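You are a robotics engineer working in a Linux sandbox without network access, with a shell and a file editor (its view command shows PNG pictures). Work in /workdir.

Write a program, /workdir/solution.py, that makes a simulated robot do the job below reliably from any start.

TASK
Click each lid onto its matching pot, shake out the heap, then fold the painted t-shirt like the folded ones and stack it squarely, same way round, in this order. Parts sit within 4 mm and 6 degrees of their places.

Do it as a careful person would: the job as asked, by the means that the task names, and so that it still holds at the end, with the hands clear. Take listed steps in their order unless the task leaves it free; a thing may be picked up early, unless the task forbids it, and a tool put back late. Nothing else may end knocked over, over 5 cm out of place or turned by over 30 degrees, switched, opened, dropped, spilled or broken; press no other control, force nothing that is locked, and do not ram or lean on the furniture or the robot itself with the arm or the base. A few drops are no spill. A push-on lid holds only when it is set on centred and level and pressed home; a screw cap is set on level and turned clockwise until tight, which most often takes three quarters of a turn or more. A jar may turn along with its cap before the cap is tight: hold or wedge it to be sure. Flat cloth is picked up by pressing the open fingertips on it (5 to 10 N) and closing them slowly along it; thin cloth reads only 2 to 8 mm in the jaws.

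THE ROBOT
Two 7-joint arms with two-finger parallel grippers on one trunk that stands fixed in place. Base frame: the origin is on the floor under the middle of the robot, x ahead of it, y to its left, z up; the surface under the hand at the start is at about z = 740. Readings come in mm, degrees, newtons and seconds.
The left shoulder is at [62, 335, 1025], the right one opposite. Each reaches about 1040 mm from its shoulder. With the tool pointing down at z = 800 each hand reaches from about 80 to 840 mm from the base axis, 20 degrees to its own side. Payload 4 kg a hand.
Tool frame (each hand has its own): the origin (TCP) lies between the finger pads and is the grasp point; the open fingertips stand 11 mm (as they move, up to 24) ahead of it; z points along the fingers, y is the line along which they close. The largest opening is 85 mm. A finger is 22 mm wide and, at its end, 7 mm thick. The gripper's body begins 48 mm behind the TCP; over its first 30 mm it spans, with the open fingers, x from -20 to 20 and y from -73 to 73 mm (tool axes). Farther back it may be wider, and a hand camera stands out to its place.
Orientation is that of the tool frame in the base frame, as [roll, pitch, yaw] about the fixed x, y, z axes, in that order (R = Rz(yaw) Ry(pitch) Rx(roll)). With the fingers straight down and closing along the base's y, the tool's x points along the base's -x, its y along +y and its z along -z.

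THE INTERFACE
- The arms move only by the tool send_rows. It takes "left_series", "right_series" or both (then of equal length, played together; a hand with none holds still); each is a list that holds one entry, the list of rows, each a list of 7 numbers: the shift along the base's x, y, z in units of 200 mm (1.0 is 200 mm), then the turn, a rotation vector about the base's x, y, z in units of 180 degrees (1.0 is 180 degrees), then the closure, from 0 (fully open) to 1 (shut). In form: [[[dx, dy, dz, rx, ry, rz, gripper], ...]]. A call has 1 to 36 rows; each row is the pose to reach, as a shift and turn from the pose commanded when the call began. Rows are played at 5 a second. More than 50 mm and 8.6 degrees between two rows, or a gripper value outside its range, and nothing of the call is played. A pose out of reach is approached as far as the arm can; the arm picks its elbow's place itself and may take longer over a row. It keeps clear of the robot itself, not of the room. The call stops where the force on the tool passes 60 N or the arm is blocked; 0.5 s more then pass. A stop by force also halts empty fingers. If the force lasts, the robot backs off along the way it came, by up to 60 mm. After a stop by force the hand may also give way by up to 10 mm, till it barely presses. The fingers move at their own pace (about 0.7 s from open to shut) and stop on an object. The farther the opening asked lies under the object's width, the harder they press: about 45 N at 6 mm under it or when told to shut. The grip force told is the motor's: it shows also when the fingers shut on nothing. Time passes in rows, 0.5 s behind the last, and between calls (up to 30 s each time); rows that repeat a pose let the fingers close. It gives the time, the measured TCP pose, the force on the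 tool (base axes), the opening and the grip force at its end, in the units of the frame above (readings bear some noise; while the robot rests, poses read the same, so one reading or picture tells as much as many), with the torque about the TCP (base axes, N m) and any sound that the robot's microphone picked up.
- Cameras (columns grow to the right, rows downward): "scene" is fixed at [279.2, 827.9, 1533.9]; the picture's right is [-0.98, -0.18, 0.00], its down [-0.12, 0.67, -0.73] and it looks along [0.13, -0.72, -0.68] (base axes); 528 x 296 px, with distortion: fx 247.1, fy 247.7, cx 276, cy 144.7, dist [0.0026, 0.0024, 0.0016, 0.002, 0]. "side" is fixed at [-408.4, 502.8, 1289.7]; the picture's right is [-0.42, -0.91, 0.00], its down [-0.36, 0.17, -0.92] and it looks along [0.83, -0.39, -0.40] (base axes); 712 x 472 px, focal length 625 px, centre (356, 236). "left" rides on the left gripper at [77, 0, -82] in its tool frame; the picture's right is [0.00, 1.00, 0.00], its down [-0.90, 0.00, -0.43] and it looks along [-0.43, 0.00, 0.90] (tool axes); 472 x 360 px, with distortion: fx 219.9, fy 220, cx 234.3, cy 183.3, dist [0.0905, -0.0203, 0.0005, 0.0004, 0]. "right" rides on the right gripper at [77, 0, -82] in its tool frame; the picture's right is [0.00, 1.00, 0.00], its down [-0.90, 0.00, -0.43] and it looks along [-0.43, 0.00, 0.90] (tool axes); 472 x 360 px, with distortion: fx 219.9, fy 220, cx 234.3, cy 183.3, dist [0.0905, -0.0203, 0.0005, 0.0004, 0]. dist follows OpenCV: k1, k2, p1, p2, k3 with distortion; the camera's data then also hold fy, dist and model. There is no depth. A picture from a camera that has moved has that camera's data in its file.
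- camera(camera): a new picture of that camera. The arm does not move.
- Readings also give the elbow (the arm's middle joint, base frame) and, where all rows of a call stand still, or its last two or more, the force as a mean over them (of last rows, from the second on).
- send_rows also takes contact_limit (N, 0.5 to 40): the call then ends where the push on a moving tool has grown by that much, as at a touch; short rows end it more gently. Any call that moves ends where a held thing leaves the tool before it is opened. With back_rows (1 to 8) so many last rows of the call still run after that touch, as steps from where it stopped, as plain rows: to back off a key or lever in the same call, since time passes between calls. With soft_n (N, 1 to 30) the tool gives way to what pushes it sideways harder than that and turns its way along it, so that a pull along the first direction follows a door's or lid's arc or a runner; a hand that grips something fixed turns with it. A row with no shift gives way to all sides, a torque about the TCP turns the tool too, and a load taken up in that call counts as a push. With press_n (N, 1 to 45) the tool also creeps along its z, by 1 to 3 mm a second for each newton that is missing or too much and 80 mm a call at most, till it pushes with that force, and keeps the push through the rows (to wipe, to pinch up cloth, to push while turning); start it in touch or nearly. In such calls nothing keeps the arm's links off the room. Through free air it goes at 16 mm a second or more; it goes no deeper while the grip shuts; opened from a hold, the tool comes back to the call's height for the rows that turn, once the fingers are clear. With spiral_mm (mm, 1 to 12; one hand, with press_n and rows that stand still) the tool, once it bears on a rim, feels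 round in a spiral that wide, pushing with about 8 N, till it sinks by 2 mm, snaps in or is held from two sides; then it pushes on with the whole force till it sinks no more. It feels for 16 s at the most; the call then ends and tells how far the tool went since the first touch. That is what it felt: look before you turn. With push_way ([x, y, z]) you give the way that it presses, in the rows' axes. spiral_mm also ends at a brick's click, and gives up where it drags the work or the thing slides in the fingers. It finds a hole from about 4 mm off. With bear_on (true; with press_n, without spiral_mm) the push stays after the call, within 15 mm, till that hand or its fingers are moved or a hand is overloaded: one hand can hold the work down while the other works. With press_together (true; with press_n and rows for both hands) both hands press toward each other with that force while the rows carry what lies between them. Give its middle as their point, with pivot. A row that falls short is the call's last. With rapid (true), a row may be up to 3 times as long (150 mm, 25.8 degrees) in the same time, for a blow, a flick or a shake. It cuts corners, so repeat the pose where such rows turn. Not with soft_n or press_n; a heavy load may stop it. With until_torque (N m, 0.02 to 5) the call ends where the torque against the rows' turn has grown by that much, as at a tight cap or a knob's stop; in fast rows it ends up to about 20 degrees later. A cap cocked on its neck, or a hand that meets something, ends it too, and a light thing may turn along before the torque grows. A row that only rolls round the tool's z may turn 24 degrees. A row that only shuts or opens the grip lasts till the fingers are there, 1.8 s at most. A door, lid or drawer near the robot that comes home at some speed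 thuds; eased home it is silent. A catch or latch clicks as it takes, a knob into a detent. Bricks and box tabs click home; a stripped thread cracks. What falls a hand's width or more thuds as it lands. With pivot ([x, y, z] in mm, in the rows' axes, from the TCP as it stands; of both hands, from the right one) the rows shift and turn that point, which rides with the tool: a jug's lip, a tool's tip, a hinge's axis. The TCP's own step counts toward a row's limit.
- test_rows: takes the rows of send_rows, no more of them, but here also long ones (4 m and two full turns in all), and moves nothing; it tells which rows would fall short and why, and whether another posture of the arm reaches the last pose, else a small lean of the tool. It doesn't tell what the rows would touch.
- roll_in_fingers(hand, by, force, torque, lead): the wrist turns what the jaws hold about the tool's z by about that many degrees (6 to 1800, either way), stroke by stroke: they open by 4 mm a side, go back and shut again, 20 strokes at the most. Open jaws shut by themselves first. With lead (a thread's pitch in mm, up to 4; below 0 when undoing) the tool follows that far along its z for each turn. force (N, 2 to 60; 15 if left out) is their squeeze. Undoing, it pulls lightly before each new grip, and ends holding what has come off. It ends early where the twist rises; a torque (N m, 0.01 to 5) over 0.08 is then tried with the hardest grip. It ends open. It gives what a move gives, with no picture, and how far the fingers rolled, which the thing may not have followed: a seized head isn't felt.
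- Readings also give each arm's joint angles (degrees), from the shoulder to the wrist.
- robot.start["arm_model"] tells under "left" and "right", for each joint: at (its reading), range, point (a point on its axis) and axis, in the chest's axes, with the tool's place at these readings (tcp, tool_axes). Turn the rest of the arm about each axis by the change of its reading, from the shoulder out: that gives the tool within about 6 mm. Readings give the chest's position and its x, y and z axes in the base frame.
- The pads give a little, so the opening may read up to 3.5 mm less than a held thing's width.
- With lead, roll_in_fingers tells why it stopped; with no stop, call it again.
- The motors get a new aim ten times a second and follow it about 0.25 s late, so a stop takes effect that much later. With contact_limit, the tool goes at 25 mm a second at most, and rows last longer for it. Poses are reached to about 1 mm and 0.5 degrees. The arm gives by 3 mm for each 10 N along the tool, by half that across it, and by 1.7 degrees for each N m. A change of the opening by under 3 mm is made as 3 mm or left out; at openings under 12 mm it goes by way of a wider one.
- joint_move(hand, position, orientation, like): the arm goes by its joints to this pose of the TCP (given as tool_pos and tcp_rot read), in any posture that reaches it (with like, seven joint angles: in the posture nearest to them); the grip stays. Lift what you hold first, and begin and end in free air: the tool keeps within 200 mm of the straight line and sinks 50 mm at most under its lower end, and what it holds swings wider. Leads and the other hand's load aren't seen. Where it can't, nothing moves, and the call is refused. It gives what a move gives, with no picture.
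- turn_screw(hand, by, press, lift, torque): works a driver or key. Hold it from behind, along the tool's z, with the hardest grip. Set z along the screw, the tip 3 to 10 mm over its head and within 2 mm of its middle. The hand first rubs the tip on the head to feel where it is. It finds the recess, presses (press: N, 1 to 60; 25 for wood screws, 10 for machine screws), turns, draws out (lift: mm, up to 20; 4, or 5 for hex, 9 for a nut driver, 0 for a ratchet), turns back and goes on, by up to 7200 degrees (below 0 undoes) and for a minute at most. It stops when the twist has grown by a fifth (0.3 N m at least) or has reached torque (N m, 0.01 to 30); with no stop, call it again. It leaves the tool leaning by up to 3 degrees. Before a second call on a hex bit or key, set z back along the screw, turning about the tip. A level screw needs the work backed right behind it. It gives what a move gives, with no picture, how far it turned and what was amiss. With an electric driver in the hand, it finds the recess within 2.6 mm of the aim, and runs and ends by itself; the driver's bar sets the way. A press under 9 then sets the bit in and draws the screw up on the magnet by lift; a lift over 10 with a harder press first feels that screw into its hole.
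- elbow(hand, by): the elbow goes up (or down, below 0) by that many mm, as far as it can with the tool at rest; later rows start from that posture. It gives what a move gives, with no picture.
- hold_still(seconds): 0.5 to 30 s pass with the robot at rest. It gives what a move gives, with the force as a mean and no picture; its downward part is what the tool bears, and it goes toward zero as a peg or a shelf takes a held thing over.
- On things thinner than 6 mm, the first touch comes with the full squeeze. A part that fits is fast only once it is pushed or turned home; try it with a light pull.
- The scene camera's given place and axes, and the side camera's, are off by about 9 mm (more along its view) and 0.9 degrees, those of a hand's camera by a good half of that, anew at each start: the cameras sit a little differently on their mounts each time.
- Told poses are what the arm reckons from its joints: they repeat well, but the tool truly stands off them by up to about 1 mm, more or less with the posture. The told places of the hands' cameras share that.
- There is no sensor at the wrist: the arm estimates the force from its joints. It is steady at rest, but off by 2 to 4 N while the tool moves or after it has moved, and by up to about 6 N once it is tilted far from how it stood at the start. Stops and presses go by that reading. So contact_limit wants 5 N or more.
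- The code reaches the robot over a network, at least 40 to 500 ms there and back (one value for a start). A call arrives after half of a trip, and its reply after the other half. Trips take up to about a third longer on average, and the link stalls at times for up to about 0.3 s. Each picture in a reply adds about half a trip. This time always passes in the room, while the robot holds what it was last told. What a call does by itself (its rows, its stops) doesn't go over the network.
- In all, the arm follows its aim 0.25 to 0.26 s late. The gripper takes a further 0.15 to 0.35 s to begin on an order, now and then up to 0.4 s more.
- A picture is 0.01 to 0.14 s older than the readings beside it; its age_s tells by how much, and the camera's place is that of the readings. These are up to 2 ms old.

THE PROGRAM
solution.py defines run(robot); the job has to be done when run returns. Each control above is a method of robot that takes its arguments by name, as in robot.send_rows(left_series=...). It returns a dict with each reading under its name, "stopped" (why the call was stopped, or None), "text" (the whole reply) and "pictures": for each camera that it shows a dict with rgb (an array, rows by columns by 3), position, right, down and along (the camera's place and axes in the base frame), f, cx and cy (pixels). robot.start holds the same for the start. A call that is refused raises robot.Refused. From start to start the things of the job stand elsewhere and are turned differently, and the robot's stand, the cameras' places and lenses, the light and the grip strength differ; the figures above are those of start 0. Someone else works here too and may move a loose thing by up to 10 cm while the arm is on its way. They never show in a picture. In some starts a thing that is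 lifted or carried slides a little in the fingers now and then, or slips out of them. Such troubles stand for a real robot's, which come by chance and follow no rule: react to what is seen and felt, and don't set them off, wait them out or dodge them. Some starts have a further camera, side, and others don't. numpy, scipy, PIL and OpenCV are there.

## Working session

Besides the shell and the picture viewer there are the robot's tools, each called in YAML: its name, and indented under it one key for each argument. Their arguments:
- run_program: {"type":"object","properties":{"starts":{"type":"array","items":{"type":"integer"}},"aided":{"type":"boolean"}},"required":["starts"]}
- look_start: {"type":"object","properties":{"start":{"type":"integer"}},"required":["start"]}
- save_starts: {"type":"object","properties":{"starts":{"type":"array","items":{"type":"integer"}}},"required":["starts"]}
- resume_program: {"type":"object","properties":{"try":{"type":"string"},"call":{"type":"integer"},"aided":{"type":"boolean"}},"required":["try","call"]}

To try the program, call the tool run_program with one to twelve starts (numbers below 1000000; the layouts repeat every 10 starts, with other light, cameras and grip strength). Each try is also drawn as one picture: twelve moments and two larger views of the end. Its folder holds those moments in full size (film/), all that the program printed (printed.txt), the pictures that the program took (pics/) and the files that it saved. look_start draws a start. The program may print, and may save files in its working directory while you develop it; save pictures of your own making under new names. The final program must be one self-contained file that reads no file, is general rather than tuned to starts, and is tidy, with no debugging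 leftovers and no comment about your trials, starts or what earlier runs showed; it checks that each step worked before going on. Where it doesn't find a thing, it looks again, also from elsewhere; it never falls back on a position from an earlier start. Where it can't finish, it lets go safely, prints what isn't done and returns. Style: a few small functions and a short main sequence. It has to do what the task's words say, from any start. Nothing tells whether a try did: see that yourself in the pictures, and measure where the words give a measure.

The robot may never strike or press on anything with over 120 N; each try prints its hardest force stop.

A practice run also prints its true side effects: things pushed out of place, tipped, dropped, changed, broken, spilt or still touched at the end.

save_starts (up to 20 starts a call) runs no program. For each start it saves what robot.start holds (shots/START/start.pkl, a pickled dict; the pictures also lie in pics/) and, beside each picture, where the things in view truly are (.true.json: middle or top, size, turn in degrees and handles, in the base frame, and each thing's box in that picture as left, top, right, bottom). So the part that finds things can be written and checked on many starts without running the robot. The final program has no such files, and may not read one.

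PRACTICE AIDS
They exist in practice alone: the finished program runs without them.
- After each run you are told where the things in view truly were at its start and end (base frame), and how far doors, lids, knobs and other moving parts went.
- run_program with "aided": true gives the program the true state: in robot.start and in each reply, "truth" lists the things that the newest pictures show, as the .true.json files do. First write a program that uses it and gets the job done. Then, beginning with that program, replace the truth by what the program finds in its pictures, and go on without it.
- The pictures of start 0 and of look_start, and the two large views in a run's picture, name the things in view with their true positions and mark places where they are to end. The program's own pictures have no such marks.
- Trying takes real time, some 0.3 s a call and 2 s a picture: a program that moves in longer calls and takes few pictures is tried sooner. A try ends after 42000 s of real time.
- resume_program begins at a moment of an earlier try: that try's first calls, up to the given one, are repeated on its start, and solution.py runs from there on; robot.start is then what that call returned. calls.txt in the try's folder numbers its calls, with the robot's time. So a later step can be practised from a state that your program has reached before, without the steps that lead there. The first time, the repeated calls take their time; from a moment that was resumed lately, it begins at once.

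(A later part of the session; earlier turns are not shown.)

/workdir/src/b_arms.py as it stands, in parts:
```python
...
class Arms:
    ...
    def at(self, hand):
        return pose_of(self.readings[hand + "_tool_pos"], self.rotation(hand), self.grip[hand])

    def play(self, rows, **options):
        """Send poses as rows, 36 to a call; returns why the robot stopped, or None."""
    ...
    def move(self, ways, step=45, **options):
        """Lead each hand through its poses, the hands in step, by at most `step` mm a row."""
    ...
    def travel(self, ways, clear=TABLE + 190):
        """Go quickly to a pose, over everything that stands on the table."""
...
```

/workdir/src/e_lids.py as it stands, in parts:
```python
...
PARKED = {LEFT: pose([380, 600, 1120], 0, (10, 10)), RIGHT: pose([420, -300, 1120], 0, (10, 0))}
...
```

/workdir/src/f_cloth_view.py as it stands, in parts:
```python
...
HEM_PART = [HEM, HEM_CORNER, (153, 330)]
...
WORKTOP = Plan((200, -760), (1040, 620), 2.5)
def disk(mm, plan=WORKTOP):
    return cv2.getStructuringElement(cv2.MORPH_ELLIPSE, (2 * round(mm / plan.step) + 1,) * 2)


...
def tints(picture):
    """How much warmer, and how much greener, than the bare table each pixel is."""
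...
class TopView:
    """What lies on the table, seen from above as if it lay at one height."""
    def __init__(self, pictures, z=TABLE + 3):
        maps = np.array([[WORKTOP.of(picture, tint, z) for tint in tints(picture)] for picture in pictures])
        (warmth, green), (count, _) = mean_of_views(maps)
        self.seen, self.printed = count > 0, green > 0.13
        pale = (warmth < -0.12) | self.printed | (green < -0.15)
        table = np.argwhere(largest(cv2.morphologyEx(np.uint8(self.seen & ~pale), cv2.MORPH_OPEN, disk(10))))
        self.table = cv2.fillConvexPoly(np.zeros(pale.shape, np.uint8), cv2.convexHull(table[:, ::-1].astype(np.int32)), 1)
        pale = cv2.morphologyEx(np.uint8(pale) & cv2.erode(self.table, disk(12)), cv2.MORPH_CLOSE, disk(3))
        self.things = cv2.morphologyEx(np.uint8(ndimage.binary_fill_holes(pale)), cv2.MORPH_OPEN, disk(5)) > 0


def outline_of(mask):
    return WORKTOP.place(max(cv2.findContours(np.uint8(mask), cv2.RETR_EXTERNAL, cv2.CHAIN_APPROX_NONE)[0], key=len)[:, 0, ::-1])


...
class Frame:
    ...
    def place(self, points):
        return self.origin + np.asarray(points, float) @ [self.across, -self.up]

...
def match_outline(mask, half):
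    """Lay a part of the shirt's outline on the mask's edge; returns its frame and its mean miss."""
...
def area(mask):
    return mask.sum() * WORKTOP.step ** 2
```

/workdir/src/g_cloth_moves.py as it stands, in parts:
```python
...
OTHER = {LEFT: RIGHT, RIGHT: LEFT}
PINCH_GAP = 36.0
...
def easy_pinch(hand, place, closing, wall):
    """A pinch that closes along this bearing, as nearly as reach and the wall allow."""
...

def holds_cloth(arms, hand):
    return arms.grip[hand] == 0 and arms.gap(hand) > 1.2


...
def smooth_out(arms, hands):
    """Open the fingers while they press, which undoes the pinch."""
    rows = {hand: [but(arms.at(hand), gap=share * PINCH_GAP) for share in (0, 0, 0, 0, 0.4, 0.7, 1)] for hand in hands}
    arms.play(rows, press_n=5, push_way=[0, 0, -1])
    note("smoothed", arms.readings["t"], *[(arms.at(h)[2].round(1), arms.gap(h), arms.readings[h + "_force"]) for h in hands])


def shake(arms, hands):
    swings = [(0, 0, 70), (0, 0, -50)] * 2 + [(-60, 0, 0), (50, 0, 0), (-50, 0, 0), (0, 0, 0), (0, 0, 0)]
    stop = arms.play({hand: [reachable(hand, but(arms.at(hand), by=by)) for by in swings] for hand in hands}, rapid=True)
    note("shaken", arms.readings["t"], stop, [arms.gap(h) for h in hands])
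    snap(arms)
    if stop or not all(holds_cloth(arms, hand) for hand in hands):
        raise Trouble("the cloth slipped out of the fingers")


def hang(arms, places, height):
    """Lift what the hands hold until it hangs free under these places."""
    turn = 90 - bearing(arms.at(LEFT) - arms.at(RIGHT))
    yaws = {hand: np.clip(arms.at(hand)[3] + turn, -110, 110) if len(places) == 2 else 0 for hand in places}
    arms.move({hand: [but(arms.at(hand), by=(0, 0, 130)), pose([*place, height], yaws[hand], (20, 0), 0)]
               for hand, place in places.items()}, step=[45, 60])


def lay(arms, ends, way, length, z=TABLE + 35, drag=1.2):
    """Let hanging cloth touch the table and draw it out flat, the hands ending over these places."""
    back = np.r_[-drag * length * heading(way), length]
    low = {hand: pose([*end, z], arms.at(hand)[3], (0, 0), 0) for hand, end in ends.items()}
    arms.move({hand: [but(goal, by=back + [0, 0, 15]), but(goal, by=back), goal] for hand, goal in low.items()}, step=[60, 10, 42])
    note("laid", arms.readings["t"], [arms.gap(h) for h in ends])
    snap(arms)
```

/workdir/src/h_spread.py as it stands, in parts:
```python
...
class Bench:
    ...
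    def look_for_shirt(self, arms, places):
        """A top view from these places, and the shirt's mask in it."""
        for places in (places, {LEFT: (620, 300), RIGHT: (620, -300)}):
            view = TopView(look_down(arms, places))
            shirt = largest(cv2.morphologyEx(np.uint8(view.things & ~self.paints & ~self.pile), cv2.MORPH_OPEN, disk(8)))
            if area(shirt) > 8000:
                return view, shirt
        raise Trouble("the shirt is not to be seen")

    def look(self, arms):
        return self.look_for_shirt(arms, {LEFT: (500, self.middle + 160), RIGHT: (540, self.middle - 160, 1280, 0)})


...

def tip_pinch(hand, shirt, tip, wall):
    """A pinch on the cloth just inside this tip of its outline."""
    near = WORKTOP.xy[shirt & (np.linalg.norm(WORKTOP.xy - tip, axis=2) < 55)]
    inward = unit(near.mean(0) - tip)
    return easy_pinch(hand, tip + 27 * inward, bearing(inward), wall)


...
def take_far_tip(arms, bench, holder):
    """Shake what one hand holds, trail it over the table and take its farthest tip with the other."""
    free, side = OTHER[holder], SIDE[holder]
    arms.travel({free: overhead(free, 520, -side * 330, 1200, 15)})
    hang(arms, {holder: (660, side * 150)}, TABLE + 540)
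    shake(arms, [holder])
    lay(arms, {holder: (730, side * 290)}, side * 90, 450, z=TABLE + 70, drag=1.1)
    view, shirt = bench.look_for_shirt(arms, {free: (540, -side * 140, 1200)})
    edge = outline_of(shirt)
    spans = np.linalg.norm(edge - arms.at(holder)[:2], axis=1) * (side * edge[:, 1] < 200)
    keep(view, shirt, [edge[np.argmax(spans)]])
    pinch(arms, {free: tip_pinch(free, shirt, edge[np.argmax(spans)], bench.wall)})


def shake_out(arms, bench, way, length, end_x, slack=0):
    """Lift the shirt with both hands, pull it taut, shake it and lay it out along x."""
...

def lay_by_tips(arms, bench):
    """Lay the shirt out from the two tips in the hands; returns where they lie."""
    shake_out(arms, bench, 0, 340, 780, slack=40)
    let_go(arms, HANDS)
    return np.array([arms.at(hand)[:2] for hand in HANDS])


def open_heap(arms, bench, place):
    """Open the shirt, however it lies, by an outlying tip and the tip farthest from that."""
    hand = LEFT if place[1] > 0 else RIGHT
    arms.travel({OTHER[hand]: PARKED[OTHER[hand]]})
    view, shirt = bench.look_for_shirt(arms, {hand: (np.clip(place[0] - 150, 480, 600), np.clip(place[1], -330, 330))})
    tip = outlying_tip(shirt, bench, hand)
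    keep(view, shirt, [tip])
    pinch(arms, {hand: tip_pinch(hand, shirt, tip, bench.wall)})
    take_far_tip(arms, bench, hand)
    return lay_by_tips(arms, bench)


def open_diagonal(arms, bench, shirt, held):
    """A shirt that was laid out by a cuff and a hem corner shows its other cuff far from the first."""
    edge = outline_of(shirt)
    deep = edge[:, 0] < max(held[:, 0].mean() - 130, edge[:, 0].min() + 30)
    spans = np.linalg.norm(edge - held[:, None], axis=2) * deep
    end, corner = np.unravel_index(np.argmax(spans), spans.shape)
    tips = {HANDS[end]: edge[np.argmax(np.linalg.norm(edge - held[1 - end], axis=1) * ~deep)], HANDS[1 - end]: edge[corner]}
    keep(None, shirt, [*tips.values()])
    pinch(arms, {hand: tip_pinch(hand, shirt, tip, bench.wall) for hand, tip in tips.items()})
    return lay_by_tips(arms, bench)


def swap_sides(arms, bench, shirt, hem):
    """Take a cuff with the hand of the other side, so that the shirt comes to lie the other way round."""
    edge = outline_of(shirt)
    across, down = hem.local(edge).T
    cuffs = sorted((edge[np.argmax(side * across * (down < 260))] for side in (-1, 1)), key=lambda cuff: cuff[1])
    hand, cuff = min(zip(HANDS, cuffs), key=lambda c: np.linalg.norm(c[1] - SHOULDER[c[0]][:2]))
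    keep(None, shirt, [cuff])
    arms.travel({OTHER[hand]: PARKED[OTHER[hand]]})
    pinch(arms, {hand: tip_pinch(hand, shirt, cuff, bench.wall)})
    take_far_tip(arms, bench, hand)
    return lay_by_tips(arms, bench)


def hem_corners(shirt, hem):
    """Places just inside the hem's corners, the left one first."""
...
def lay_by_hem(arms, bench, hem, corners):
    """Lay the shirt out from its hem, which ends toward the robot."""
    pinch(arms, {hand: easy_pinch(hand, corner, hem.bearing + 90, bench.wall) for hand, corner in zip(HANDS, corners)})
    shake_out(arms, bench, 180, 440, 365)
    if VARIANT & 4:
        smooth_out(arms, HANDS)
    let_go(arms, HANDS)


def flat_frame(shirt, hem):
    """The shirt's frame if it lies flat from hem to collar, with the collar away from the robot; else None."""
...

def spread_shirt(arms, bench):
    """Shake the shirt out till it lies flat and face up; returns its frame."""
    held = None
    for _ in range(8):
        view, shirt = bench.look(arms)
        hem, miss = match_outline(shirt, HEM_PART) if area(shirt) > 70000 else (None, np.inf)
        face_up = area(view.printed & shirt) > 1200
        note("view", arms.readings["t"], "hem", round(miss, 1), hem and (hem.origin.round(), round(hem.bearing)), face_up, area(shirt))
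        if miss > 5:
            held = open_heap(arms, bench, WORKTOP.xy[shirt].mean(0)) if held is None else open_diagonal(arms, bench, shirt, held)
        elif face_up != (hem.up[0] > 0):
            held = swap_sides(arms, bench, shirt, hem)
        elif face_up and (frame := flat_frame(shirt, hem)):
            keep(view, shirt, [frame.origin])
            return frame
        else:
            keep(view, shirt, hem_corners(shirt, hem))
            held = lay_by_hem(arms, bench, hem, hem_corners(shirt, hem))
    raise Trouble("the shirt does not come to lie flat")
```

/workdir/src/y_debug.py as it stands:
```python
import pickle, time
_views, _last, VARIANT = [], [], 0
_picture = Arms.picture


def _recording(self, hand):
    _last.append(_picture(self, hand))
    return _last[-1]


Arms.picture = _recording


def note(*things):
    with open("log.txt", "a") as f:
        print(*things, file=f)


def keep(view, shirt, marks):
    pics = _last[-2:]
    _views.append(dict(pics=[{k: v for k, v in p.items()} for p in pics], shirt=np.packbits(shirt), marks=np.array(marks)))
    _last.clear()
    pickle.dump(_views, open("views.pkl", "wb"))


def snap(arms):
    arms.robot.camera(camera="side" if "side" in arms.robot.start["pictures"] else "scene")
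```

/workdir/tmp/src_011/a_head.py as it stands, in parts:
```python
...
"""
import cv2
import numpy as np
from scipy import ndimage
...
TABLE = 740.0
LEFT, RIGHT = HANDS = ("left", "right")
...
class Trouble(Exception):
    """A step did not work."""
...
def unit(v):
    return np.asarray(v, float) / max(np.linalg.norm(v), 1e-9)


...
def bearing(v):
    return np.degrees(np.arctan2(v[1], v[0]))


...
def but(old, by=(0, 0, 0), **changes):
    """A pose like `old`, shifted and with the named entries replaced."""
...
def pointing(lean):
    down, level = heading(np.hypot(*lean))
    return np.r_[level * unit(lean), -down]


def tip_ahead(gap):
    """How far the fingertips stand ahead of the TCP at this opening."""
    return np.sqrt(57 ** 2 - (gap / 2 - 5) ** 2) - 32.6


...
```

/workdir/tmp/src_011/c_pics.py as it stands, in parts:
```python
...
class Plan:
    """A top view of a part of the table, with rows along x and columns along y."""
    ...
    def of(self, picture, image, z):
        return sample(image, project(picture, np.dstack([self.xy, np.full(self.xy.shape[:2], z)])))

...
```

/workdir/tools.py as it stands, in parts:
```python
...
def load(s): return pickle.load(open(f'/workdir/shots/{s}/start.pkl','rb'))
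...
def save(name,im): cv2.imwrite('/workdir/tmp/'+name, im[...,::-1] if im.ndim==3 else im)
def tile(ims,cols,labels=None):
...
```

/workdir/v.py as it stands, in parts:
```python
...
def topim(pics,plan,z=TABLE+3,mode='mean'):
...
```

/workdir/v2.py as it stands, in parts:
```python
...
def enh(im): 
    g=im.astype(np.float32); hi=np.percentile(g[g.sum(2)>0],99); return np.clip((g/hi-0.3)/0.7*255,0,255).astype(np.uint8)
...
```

View /workdir/tmp/a.png

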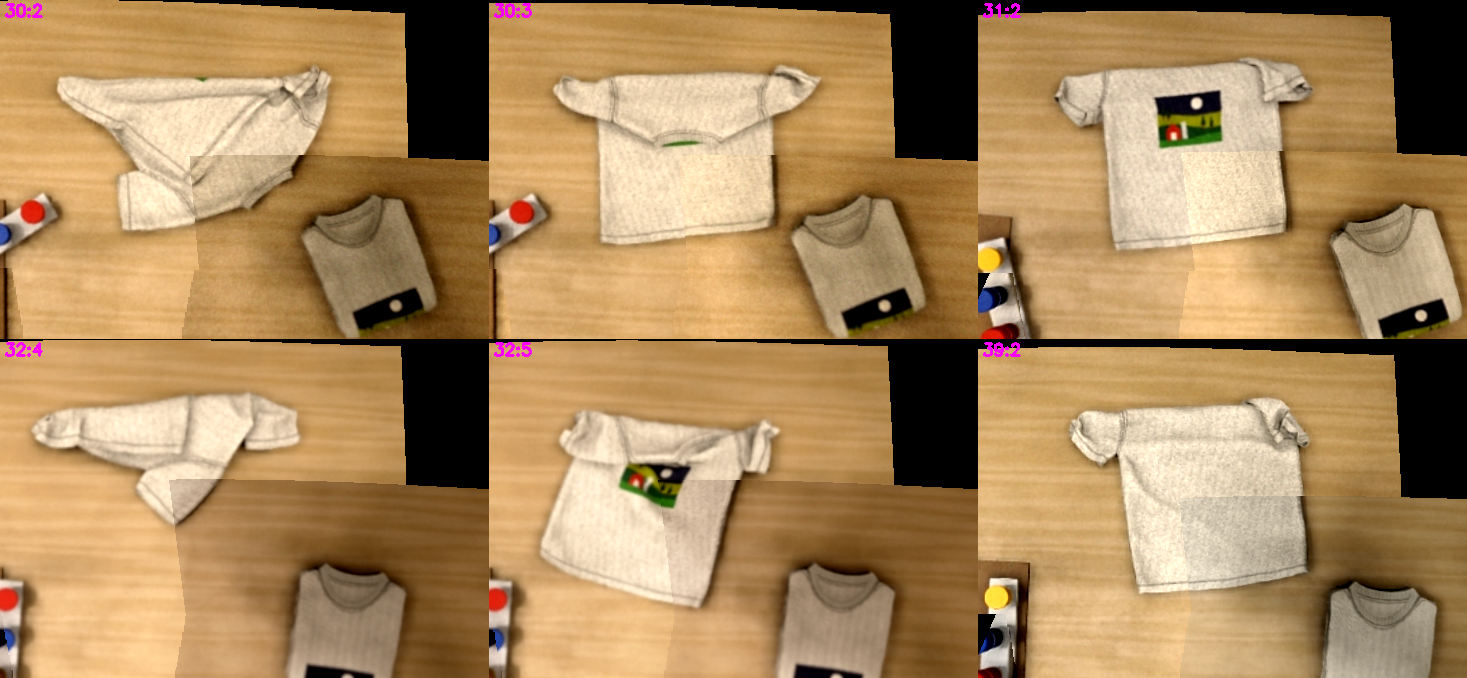

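```bash
cd /workdir; cat v.py | head -30; cat dry_cloth.py; python3 - <<'E'
from v import *
for s in range(30,40):
    V=pickle.load(open(f'runs/012_start{s}/views.pkl','rb'))
    out=[]
    for v in V[:4]:
        sh=np.unpackbits(v['shirt'])[:WORKTOP.xy[...,0].size].reshape(WORKTOP.xy.shape[:2])>0
        p=v['pics'][-1]; w=WORKTOP.of(p,tints(p)[0],743)
        out.append((int(area(sh)/1000),np.nanpercentile(w[sh],[20,50,80]).round(2).tolist()))
    print(s,out)
E
```

```text
# usage: v.py RUNPREFIX viewindex(s) [starts] -> top views
import sys
from tools import *
exec(open('src/a_head.py').read()+open('src/c_pics.py').read()+open('src/f_cloth_view.py').read())
def topim(pics,plan,z=TABLE+3,mode='mean'):
    maps=np.array([plan.of(p,without_fingers(p,p['rgb']),z) for p in pics])
    if mode=='mean':
        im,c=mean_of_views(maps)
    else:
        # nearest camera
        d=np.array([np.linalg.norm(plan.xy-p['position'][:2],axis=2) for p in pics]); d[~np.isfinite(maps[...,0])]=1e9
        im=np.nan_to_num(np.take_along_axis(maps,np.argmin(d,0)[None,...,None],0)[0])
    return np.clip(im,0,255).astype(np.uint8)
if __name__=='__main__':
    pre=sys.argv[1]; idx=[int(k) for k in sys.argv[2].split(',')]
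    ds=sorted(glob.glob(f'runs/{pre}_start*'))
    if len(sys.argv)>3 and sys.argv[3]!='all': ds=[d for d in ds if d.split('start')[1] in sys.argv[3].split(',')]
    res=float(sys.argv[4]) if len(sys.argv)>4 else 1.6
    cols=int(sys.argv[5]) if len(sys.argv)>5 else 4
    box=eval(sys.argv[6]) if len(sys.argv)>6 else ((280,-320),(920,400))
    P=Plan(*box,res)
    ims=[];lab=[]
    for d in ds:
        if not os.path.exists(d+'/views.pkl'): continue
        V=pickle.load(open(d+'/views.pkl','rb'))
        for i in idx:
            if i>=len(V): continue
            v=V[i]; im=topim(v['pics'],P,mode='near')
            g=im.astype(np.float32); im=np.clip((g-60)*1.35,0,255).astype(np.uint8)
            for m in np.reshape(v['marks'],(-1,2)):
import sys, importlib.util, pickle, numpy as np, cv2, os, time
from fake import Fake
from scipy.spatial.transform import Rotation as Rot
sp=importlib.util.spec_from_file_location('s','solution.py'); m=importlib.util.module_from_spec(sp); sp.loader.exec_module(m)
half=np.array([m.NECK,m.COLLAR,m.COLLAR_BASE,m.SHOULDER_POINT,m.CUFF_TOP,m.CUFF_BOTTOM,m.UNDERARM,m.HEM_CORNER],float); FULL=np.vstack([half,half[::-1]*[-1,1]])
fh=np.array([m.NECK,m.COLLAR,m.COLLAR_BASE,(94,31),(94,435)],float)
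PRINT=np.array([[-61,215],[61,215],[61,260],[-61,260]])
class F(Fake):
    def setup(s):
        T=s.start['truth']; s.pile=[t for t in T if t['name']=='folded t-shirt']; s.pile=s.pile[0] if s.pile else dict(centre=[449,-346,771],yaw=-72)
        t=[t for t in T if t['name']=='painted t-shirt'][0]; c=np.array(t['centre'][:2]); s.state=[(np.array([t['own_corners'][2][:2],c+[-60,50],c+[0,110],c+[100,40],c+[0,-70]]),None)]
    def camera(s,camera):
        if camera in('side','scene'): return
        p=dict(s.start['pictures'][camera]); R=Rot.from_euler('xyz',s.r[camera+'_tcp_rot'],degrees=True)
        p.update(position=np.array(s.r[camera+'_tool_pos'])+R.apply([77,0,-82]),right=R.apply([0,1,0]),down=R.apply([-.902,0,-.431]),along=R.apply([-.431,0,.902]))
        rays=m.rays_of(p,np.dstack(np.meshgrid(np.arange(472),np.arange(360)))).reshape(360,472,3); e=p['position']
        def hit(z): return np.where(rays[...,2:]<-0.02,e[:2]+rays[...,:2]*(z-e[2])/rays[...,2:],1e5)
        wall=[-582,-630,-585,-630,-630,-630,-632,-680,-520,-682][s.layout]; h=hit(740)
        im=np.zeros((360,472,3),np.uint8)+np.uint8([150,150,145]); im[(h[...,0]>min(305,s.pile['centre'][0]-180))&(h[...,0]<1020)&(h[...,1]>wall)&(h[...,1]<800)]=[190,160,125]
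        def poly(P,z,col):
            M=np.zeros((2000,1200),np.uint8); cv2.fillPoly(M,[(P+[0,1000]).astype(np.int32)],1); h=np.float32(hit(z)+[0,1000])
            im[cv2.remap(M,h[...,0],h[...,1],cv2.INTER_NEAREST)>0]=col
        P,Q=s.state[0]; poly(P,743,(190,185,175))
        if Q is not None: poly(Q,743,(40,120,40))
        Fr=m.Frame(s.pile['centre'][:2],s.pile['yaw']+90)
        for z in (742,755,770,782): poly(Fr.place([[-94,-114],[94,-114],[94,114],[-94,114]]),z,(190,185,175))
        poly(Fr.place(PRINT*[1,.3]+[0,25]),782,(40,120,40))
        p['rgb']=im; return {'pictures':{camera:p}}
def script(f,mid,kind):
    fl=m.Frame((920,mid),3); N=m.Frame((785,mid),2)
    trail=(np.array([[730,-250],[650,0],[690,150],[800,100],[800,0]]),None); cuffs=fl.place(FULL[[4,5,6,7,8,9,10,11]])
    diag=(np.array([[780,240],[780,-200],[590,-60],[500,120],[600,200]])+[0,mid-20],None)
    one=np.vstack([half,fh[::-1]*[-1,1]]); two=np.vstack([fh,fh[::-1]*[-1,1]])
    pre={0:[trail],1:[trail,diag],2:[trail,(cuffs,None),(trail[0]*[1,-1],None)]}[kind]
    return pre+[(cuffs,fl.place(PRINT)),(N.place(FULL),N.place(PRINT)),(N.place(FULL),N.place(PRINT)),(N.place(one),N.place(PRINT)),(N.place(two),N.place(PRINT))]
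if __name__=='__main__':
  for n in sys.argv[1:]:
    f=F(int(n)); f.layout=int(n)%10; f.setup(); T={t['name']:t for t in f.start['truth']}
    m.survey_paints=lambda a:({c:m.Disc(c,1,T['fabric paint set']['centre']) for c in m.PAINTS},{}); m.cap_pots=lambda *a:None
    def note(*a):
        if a[0]=='bench': f.state+=script(f,a[1],int(os.environ.get('K',0)))
        if a[0] in('bench','view','pinch','packet','fold','flat?') and os.environ.get('V'): print('  ',f.n,str(a).replace('np.float64','')[:200])
    m.note=note
    m.keep=lambda *a: len(f.state)>1 and f.state.pop(0)
    m.Arms.gap=lambda s,h:max(3,s.grip[h]) if hasattr(s,'mounts') else 85
    t0=time.time(); print('== start',n); m.run(f); print('t',f.r['t'],'cpu',time.time()-t0)
30 [(31, [-0.22, -0.21, -0.18]), (65, [-0.24, -0.24, -0.23]), (92, [-0.23, -0.22, -0.21]), (101, [-0.23, -0.22, -0.22])]
31 [(31, [-0.22, -0.21, -0.19]), (57, [-0.24, -0.23, -0.21]), (111, [-0.22, -0.21, -0.21]), (141, [-0.25, -0.24, -0.23])]
32 [(31, [-0.21, -0.2, -0.17]), (68, [-0.23, -0.22, -0.21]), (91, [-0.23, -0.22, -0.21]), (63, [-0.22, -0.21, -0.2])]
33 [(31, [-0.21, -0.2, -0.18]), (57, [-0.24, -0.23, -0.21]), (112, [-0.23, -0.21, -0.2]), (141, [-0.25, -0.23, -0.22])]
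34 [(31, [-0.22, -0.21, -0.18]), (57, [-0.24, -0.23, -0.22]), (108, [-0.23, -0.22, -0.21]), (141, [-0.24, -0.23, -0.22])]
35 [(32, [-0.22, -0.2, -0.18]), (53, [-0.24, -0.23, -0.22])]
36 [(31, [-0.22, -0.21, -0.19]), (44, [-0.23, -0.23, -0.22]), (104, [-0.21, -0.2, -0.2]), (77, [-0.21, -0.2, -0.2])]
37 [(10, [-0.16, -0.14, -0.13])]
38 [(30, [-0.23, -0.22, -0.2]), (60, [-0.23, -0.22, -0.21]), (102, [-0.21, -0.21, -0.21]), (74, [-0.21, -0.21, -0.2])]
39 [(32, [-0.22, -0.21, -0.19]), (50, [-0.23, -0.23, -0.22]), (112, [-0.21, -0.21, -0.2]), (45, [-0.24, -0.23, -0.21])]
```

```bash
cd /workdir; cp -r src tmp/src_012; python3 - <<'E'
import re
def sub(f,a,b,n=1):
    s=open(f).read(); assert a in s,(f,a); open(f,'w').write(s.replace(a,b) if n==0 else s.replace(a,b,n))
f='src/f_cloth_view.py'
sub(f,'''        self.seen, self.printed = count > 0, green > 0.13
        pale = (warmth < -0.12) | self.printed | (green < -0.15)
''','''        self.seen, self.printed = count > 0, (green > 0.13) | (warmth < -0.55)
        surely = cv2.dilate(cv2.morphologyEx(np.uint8(warmth < -0.165), cv2.MORPH_OPEN, disk(3)), disk(8)) > 0
        pale = (warmth < -0.12) & surely | self.printed | (green < -0.15)
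''')
f='src/g_cloth_moves.py'
s=open(f).read()
a=s.index('def holds_cloth'); b=s.index('def shake(')
s=s[:a]+'''def check_held(arms, hands):
    if not all(arms.grip[hand] == 0 and arms.gap(hand) > 1.2 for hand in hands):
        raise Trouble("the cloth is not in the fingers")


def jaw_rows(start, gaps, still):
    """Poses in which the fingertips stay level and the finger on the side `still` stays in its place."""
    return [but(start, gap=gap, by=np.r_[(start[6] - gap) / 2 * np.asarray(still, float), 0]
                - (tip_ahead(gap) - tip_ahead(start[6])) * pointing(start[4:6])) for gap in gaps]


def pinch(arms, goals, still=(0, 0), force=7):
    """Press the open fingertips on the cloth and close them along it."""
    if any(goal is None for goal in goals.values()):
        raise Trouble("the shirt is out of reach")
    if list(goals) == [RIGHT] and goals[RIGHT][1] < -300:
        arms.travel({RIGHT: but(goals[RIGHT], y=-150, z=TABLE + 250)})  # turning the hand swings the elbow: do it away from the wall
    arms.travel({hand: but(goal, by=(0, 0, 50)) for hand, goal in goals.items()}, TABLE + 150)
    arms.move({hand: [but(goal, by=(0, 0, 20)), but(goal, by=(0, 0, 8))] for hand, goal in goals.items()}, step=30)
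    gap = max(goal[6] for goal in goals.values())
    gaps = [gap] * 2 + [*np.linspace(gap, 0, int(gap / 8) + 1)]
    arms.play({hand: jaw_rows(arms.at(hand), gaps, still) for hand in goals}, press_n=force, push_way=[0, 0, -1])
    note("pinch", arms.readings["t"], *[(h, g.round().tolist(), (arms.at(h) - g)[:3].round(1).tolist(), arms.gap(h), arms.readings[h + "_force"]) for h, g in goals.items()], arms.readings["stopped"])
    snap(arms)
    check_held(arms, goals)


def let_go(arms, hands, outward=(0, 0), sweep=0):
    """Open the fingers outward, push the pinched ridge over by the sweep and lift clear."""
    opening = {hand: jaw_rows(arms.at(hand), (12, 24, PINCH_GAP, PINCH_GAP), -np.asarray(outward)) for hand in hands}
    over = sweep * np.asarray(outward)
    arms.move({hand: rows + [but(rows[-1], by=(*over, 0)), but(rows[-1], by=(*over, 70))] for hand, rows in opening.items()}, step=[12] * 5 + [45])


'''+s[b:]
s=s.replace('''    if stop or not all(holds_cloth(arms, hand) for hand in hands):
        raise Trouble("the cloth slipped out of the fingers")
''','''    check_held(arms, hands)
''').replace("    stop = arms.play({hand: [reachable","    arms.play({hand: [reachable").replace('arms.readings["t"], stop, [','arms.readings["t"], [')
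s+='''def put_down(arms, place):
    """Lay whatever the hands still hold on the table near this place, and let go."""
    holding = [hand for hand in HANDS if arms.grip[hand] == 0 and arms.gap(hand) > 1.2]
    for hand in holding:
        arms.move({hand: but(arms.at(hand), by=(0, 0, 60))})
    if len(holding) == 1:
        arms.travel({OTHER[holding[0]]: PARKED[OTHER[holding[0]]]})
        hang(arms, {holding[0]: place}, TABLE + 540)
        lay(arms, {holding[0]: place + [80, 0]}, 0, 450, z=TABLE + 70, drag=0.4)
    elif holding:
        arms.move({hand: but(arms.at(hand), z=TABLE + 90) for hand in HANDS})
    let_go(arms, HANDS)


'''
open(f,'w').write(s)

f='src/h_spread.py'
s=open(f).read()
s=s.replace("if area(shirt) > 8000:","if area(shirt) > 20000:")
s=s.replace('''def tip_pinch(hand, shirt, tip, wall):
    """A pinch on the cloth just inside this tip of its outline."""
    near = WORKTOP.xy[shirt & (np.linalg.norm(WORKTOP.xy - tip, axis=2) < 55)]
    inward = unit(near.mean(0) - tip)
    return easy_pinch(hand, tip + 27 * inward, bearing(inward), wall)
''','''def pinch_tips(arms, bench, shirt, tips):
    """Pinch the cloth just inside these tips of its outline; farther in where that catches too little."""
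    for inset in (27, 42, 55):
        goals = {}
        for hand, tip in tips.items():
            inward = unit(WORKTOP.xy[shirt & (np.linalg.norm(WORKTOP.xy - tip, axis=2) < 2 * inset)].mean(0) - tip)
            goals[hand] = easy_pinch(hand, tip + inset * inward, bearing(inward), bench.wall)
        with suppress(Trouble):
            pinch(arms, goals)
        tips = {hand: tip for hand, tip in tips.items() if arms.grip[hand] or arms.gap(hand) < 2.2}
        if not tips:
            return
        let_go(arms, tips)
    raise Trouble("the fingers do not catch the cloth")
''')
s=s.replace("pinch(arms, {free: tip_pinch(free, shirt, edge[np.argmax(spans)], bench.wall)})","pinch_tips(arms, bench, shirt, {free: edge[np.argmax(spans)]})")
s=s.replace("pinch(arms, {hand: tip_pinch(hand, shirt, tip, bench.wall)})","pinch_tips(arms, bench, shirt, {hand: tip})")
s=s.replace("pinch(arms, {hand: tip_pinch(hand, shirt, cuff, bench.wall)})","pinch_tips(arms, bench, shirt, {hand: cuff})")
a=s.index('def lay_by_tips'); b=s.index('def open_heap')
s=s[:a]+'''def lay_by_tips(arms, bench):
    shake_out(arms, bench, 0, 340, 780, slack=40)
    let_go(arms, HANDS)


'''+s[b:]
s=s.replace("    return lay_by_tips(arms, bench)","    lay_by_tips(arms, bench)")
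a=s.index('def open_diagonal'); b=s.index('def swap_sides')
s=s[:a]+'''def open_diagonal(arms, bench, shirt):
    """A shirt that was laid out by a cuff and a hem corner shows its other cuff as a sharp corner toward the robot."""
    edge = outline_of(shirt)
    bluntness = WORKTOP.at(cv2.filter2D(np.float32(shirt), -1, disk(45) / disk(45).sum()), edge)
    cuff = edge[np.argmin(edge[:, 0] + 400 * bluntness + 1000 * (edge[:, 0] > edge[:, 0].min() + 80))]
    other = edge[np.argmax(np.linalg.norm(edge - cuff, axis=1))]
    keep(None, shirt, [cuff, other])
    pinch_tips(arms, bench, shirt, dict(zip(HANDS, sorted([cuff, other], key=lambda tip: -tip[1]))))
    lay_by_tips(arms, bench)


'''+s[b:]
s=s.replace('''    if VARIANT & 4:
        smooth_out(arms, HANDS)
''','')
a=s.index('def spread_shirt')
s=s[:a]+'''def spread_shirt(arms, bench):
    """Shake the shirt out till it lies flat and face up; returns its frame."""
    by_tips = 0
    for _ in range(10):
        view, shirt = bench.look(arms)
        hem, miss = match_outline(shirt, HEM_PART) if area(shirt) > 70000 else (None, np.inf)
        flat = miss < 5 and flat_frame(shirt, hem)
        note("view", arms.readings["t"], "hem", round(miss, 1), hem and (hem.origin.round(), round(hem.bearing)), area(view.printed & shirt), area(shirt))
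        if flat and area(view.printed & shirt) > 1200:
            keep(view, shirt, [flat.origin], "flat")
            return flat
        by_tips = (by_tips + 1) % 4 if miss > 5 else 0
        try:
            if flat:
                swap_sides(arms, bench, shirt, hem)
            elif miss < 5:
                keep(view, shirt, hem_corners(shirt, hem))
                lay_by_hem(arms, bench, hem, hem_corners(shirt, hem))
            elif by_tips > 1 and area(shirt) > 55000:
                open_diagonal(arms, bench, shirt)
            else:
                open_heap(arms, bench, WORKTOP.xy[shirt].mean(0))
        except Trouble as trouble:
            note("trouble", trouble)
            put_down(arms, np.array([600, bench.middle]))
            by_tips = 0
    raise Trouble("the shirt does not come to lie flat")


'''
open(f,'w').write(s)
sub('src/a_head.py','import cv2\n','from contextlib import suppress\n\nimport cv2\n')
sub('src/y_debug.py','def keep(view, shirt, marks):','def keep(view, shirt, marks, name=""):')
sub('src/y_debug.py','marks=np.array(marks))','marks=np.array(marks), name=name)')
E
python3 - <<'E'
import os; os.chdir('/workdir')
from v import *
from v2 import enh
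ims=[];lab=[]
P=Plan((330,-400),(940,400),3.0)
for s,idx in ((30,[2]),(32,[2,3,4]),(36,[2,3,6,7,8,9]),(38,[2,3,4,5,6])):
  V=pickle.load(open(f'runs/012_start{s}/views.pkl','rb'))
  for i in idx:
    v=V[i]; shirt=np.unpackbits(v['shirt'])[:WORKTOP.xy[...,0].size].reshape(WORKTOP.xy.shape[:2])>0
    edge = outline_of(shirt)
    bluntness = WORKTOP.at(cv2.filter2D(np.float32(shirt), -1, disk(45) / disk(45).sum()), edge)
    cuff = edge[np.argmin(edge[:, 0] + 400 * bluntness + 1000 * (edge[:, 0] > edge[:, 0].min() + 80))]
    other = edge[np.argmax(np.linalg.norm(edge - cuff, axis=1))]
    im=enh(topim(v['pics'],P,mode='near'))
    T=TopView(v['pics'])
    for c in cv2.findContours(np.uint8(T.things),cv2.RETR_EXTERNAL,cv2.CHAIN_APPROX_NONE)[0]:
      for m in WORKTOP.place(c[::2,0,::-1]):
        q=((m-P.low)/P.step).round().astype(int); cv2.circle(im,(int(q[1]),int(q[0])),0,(0,0,255),-1)
    for m in (cuff,other):
        q=((m-P.low)/P.step).round().astype(int); cv2.circle(im,(int(q[1]),int(q[0])),3,(255,0,0),-1)
    ims.append(im[::-1,::-1]); lab.append(f'{s}:{i}')
save('a.png',tile(ims,5,lab))
E
```

```text
(no output)
```

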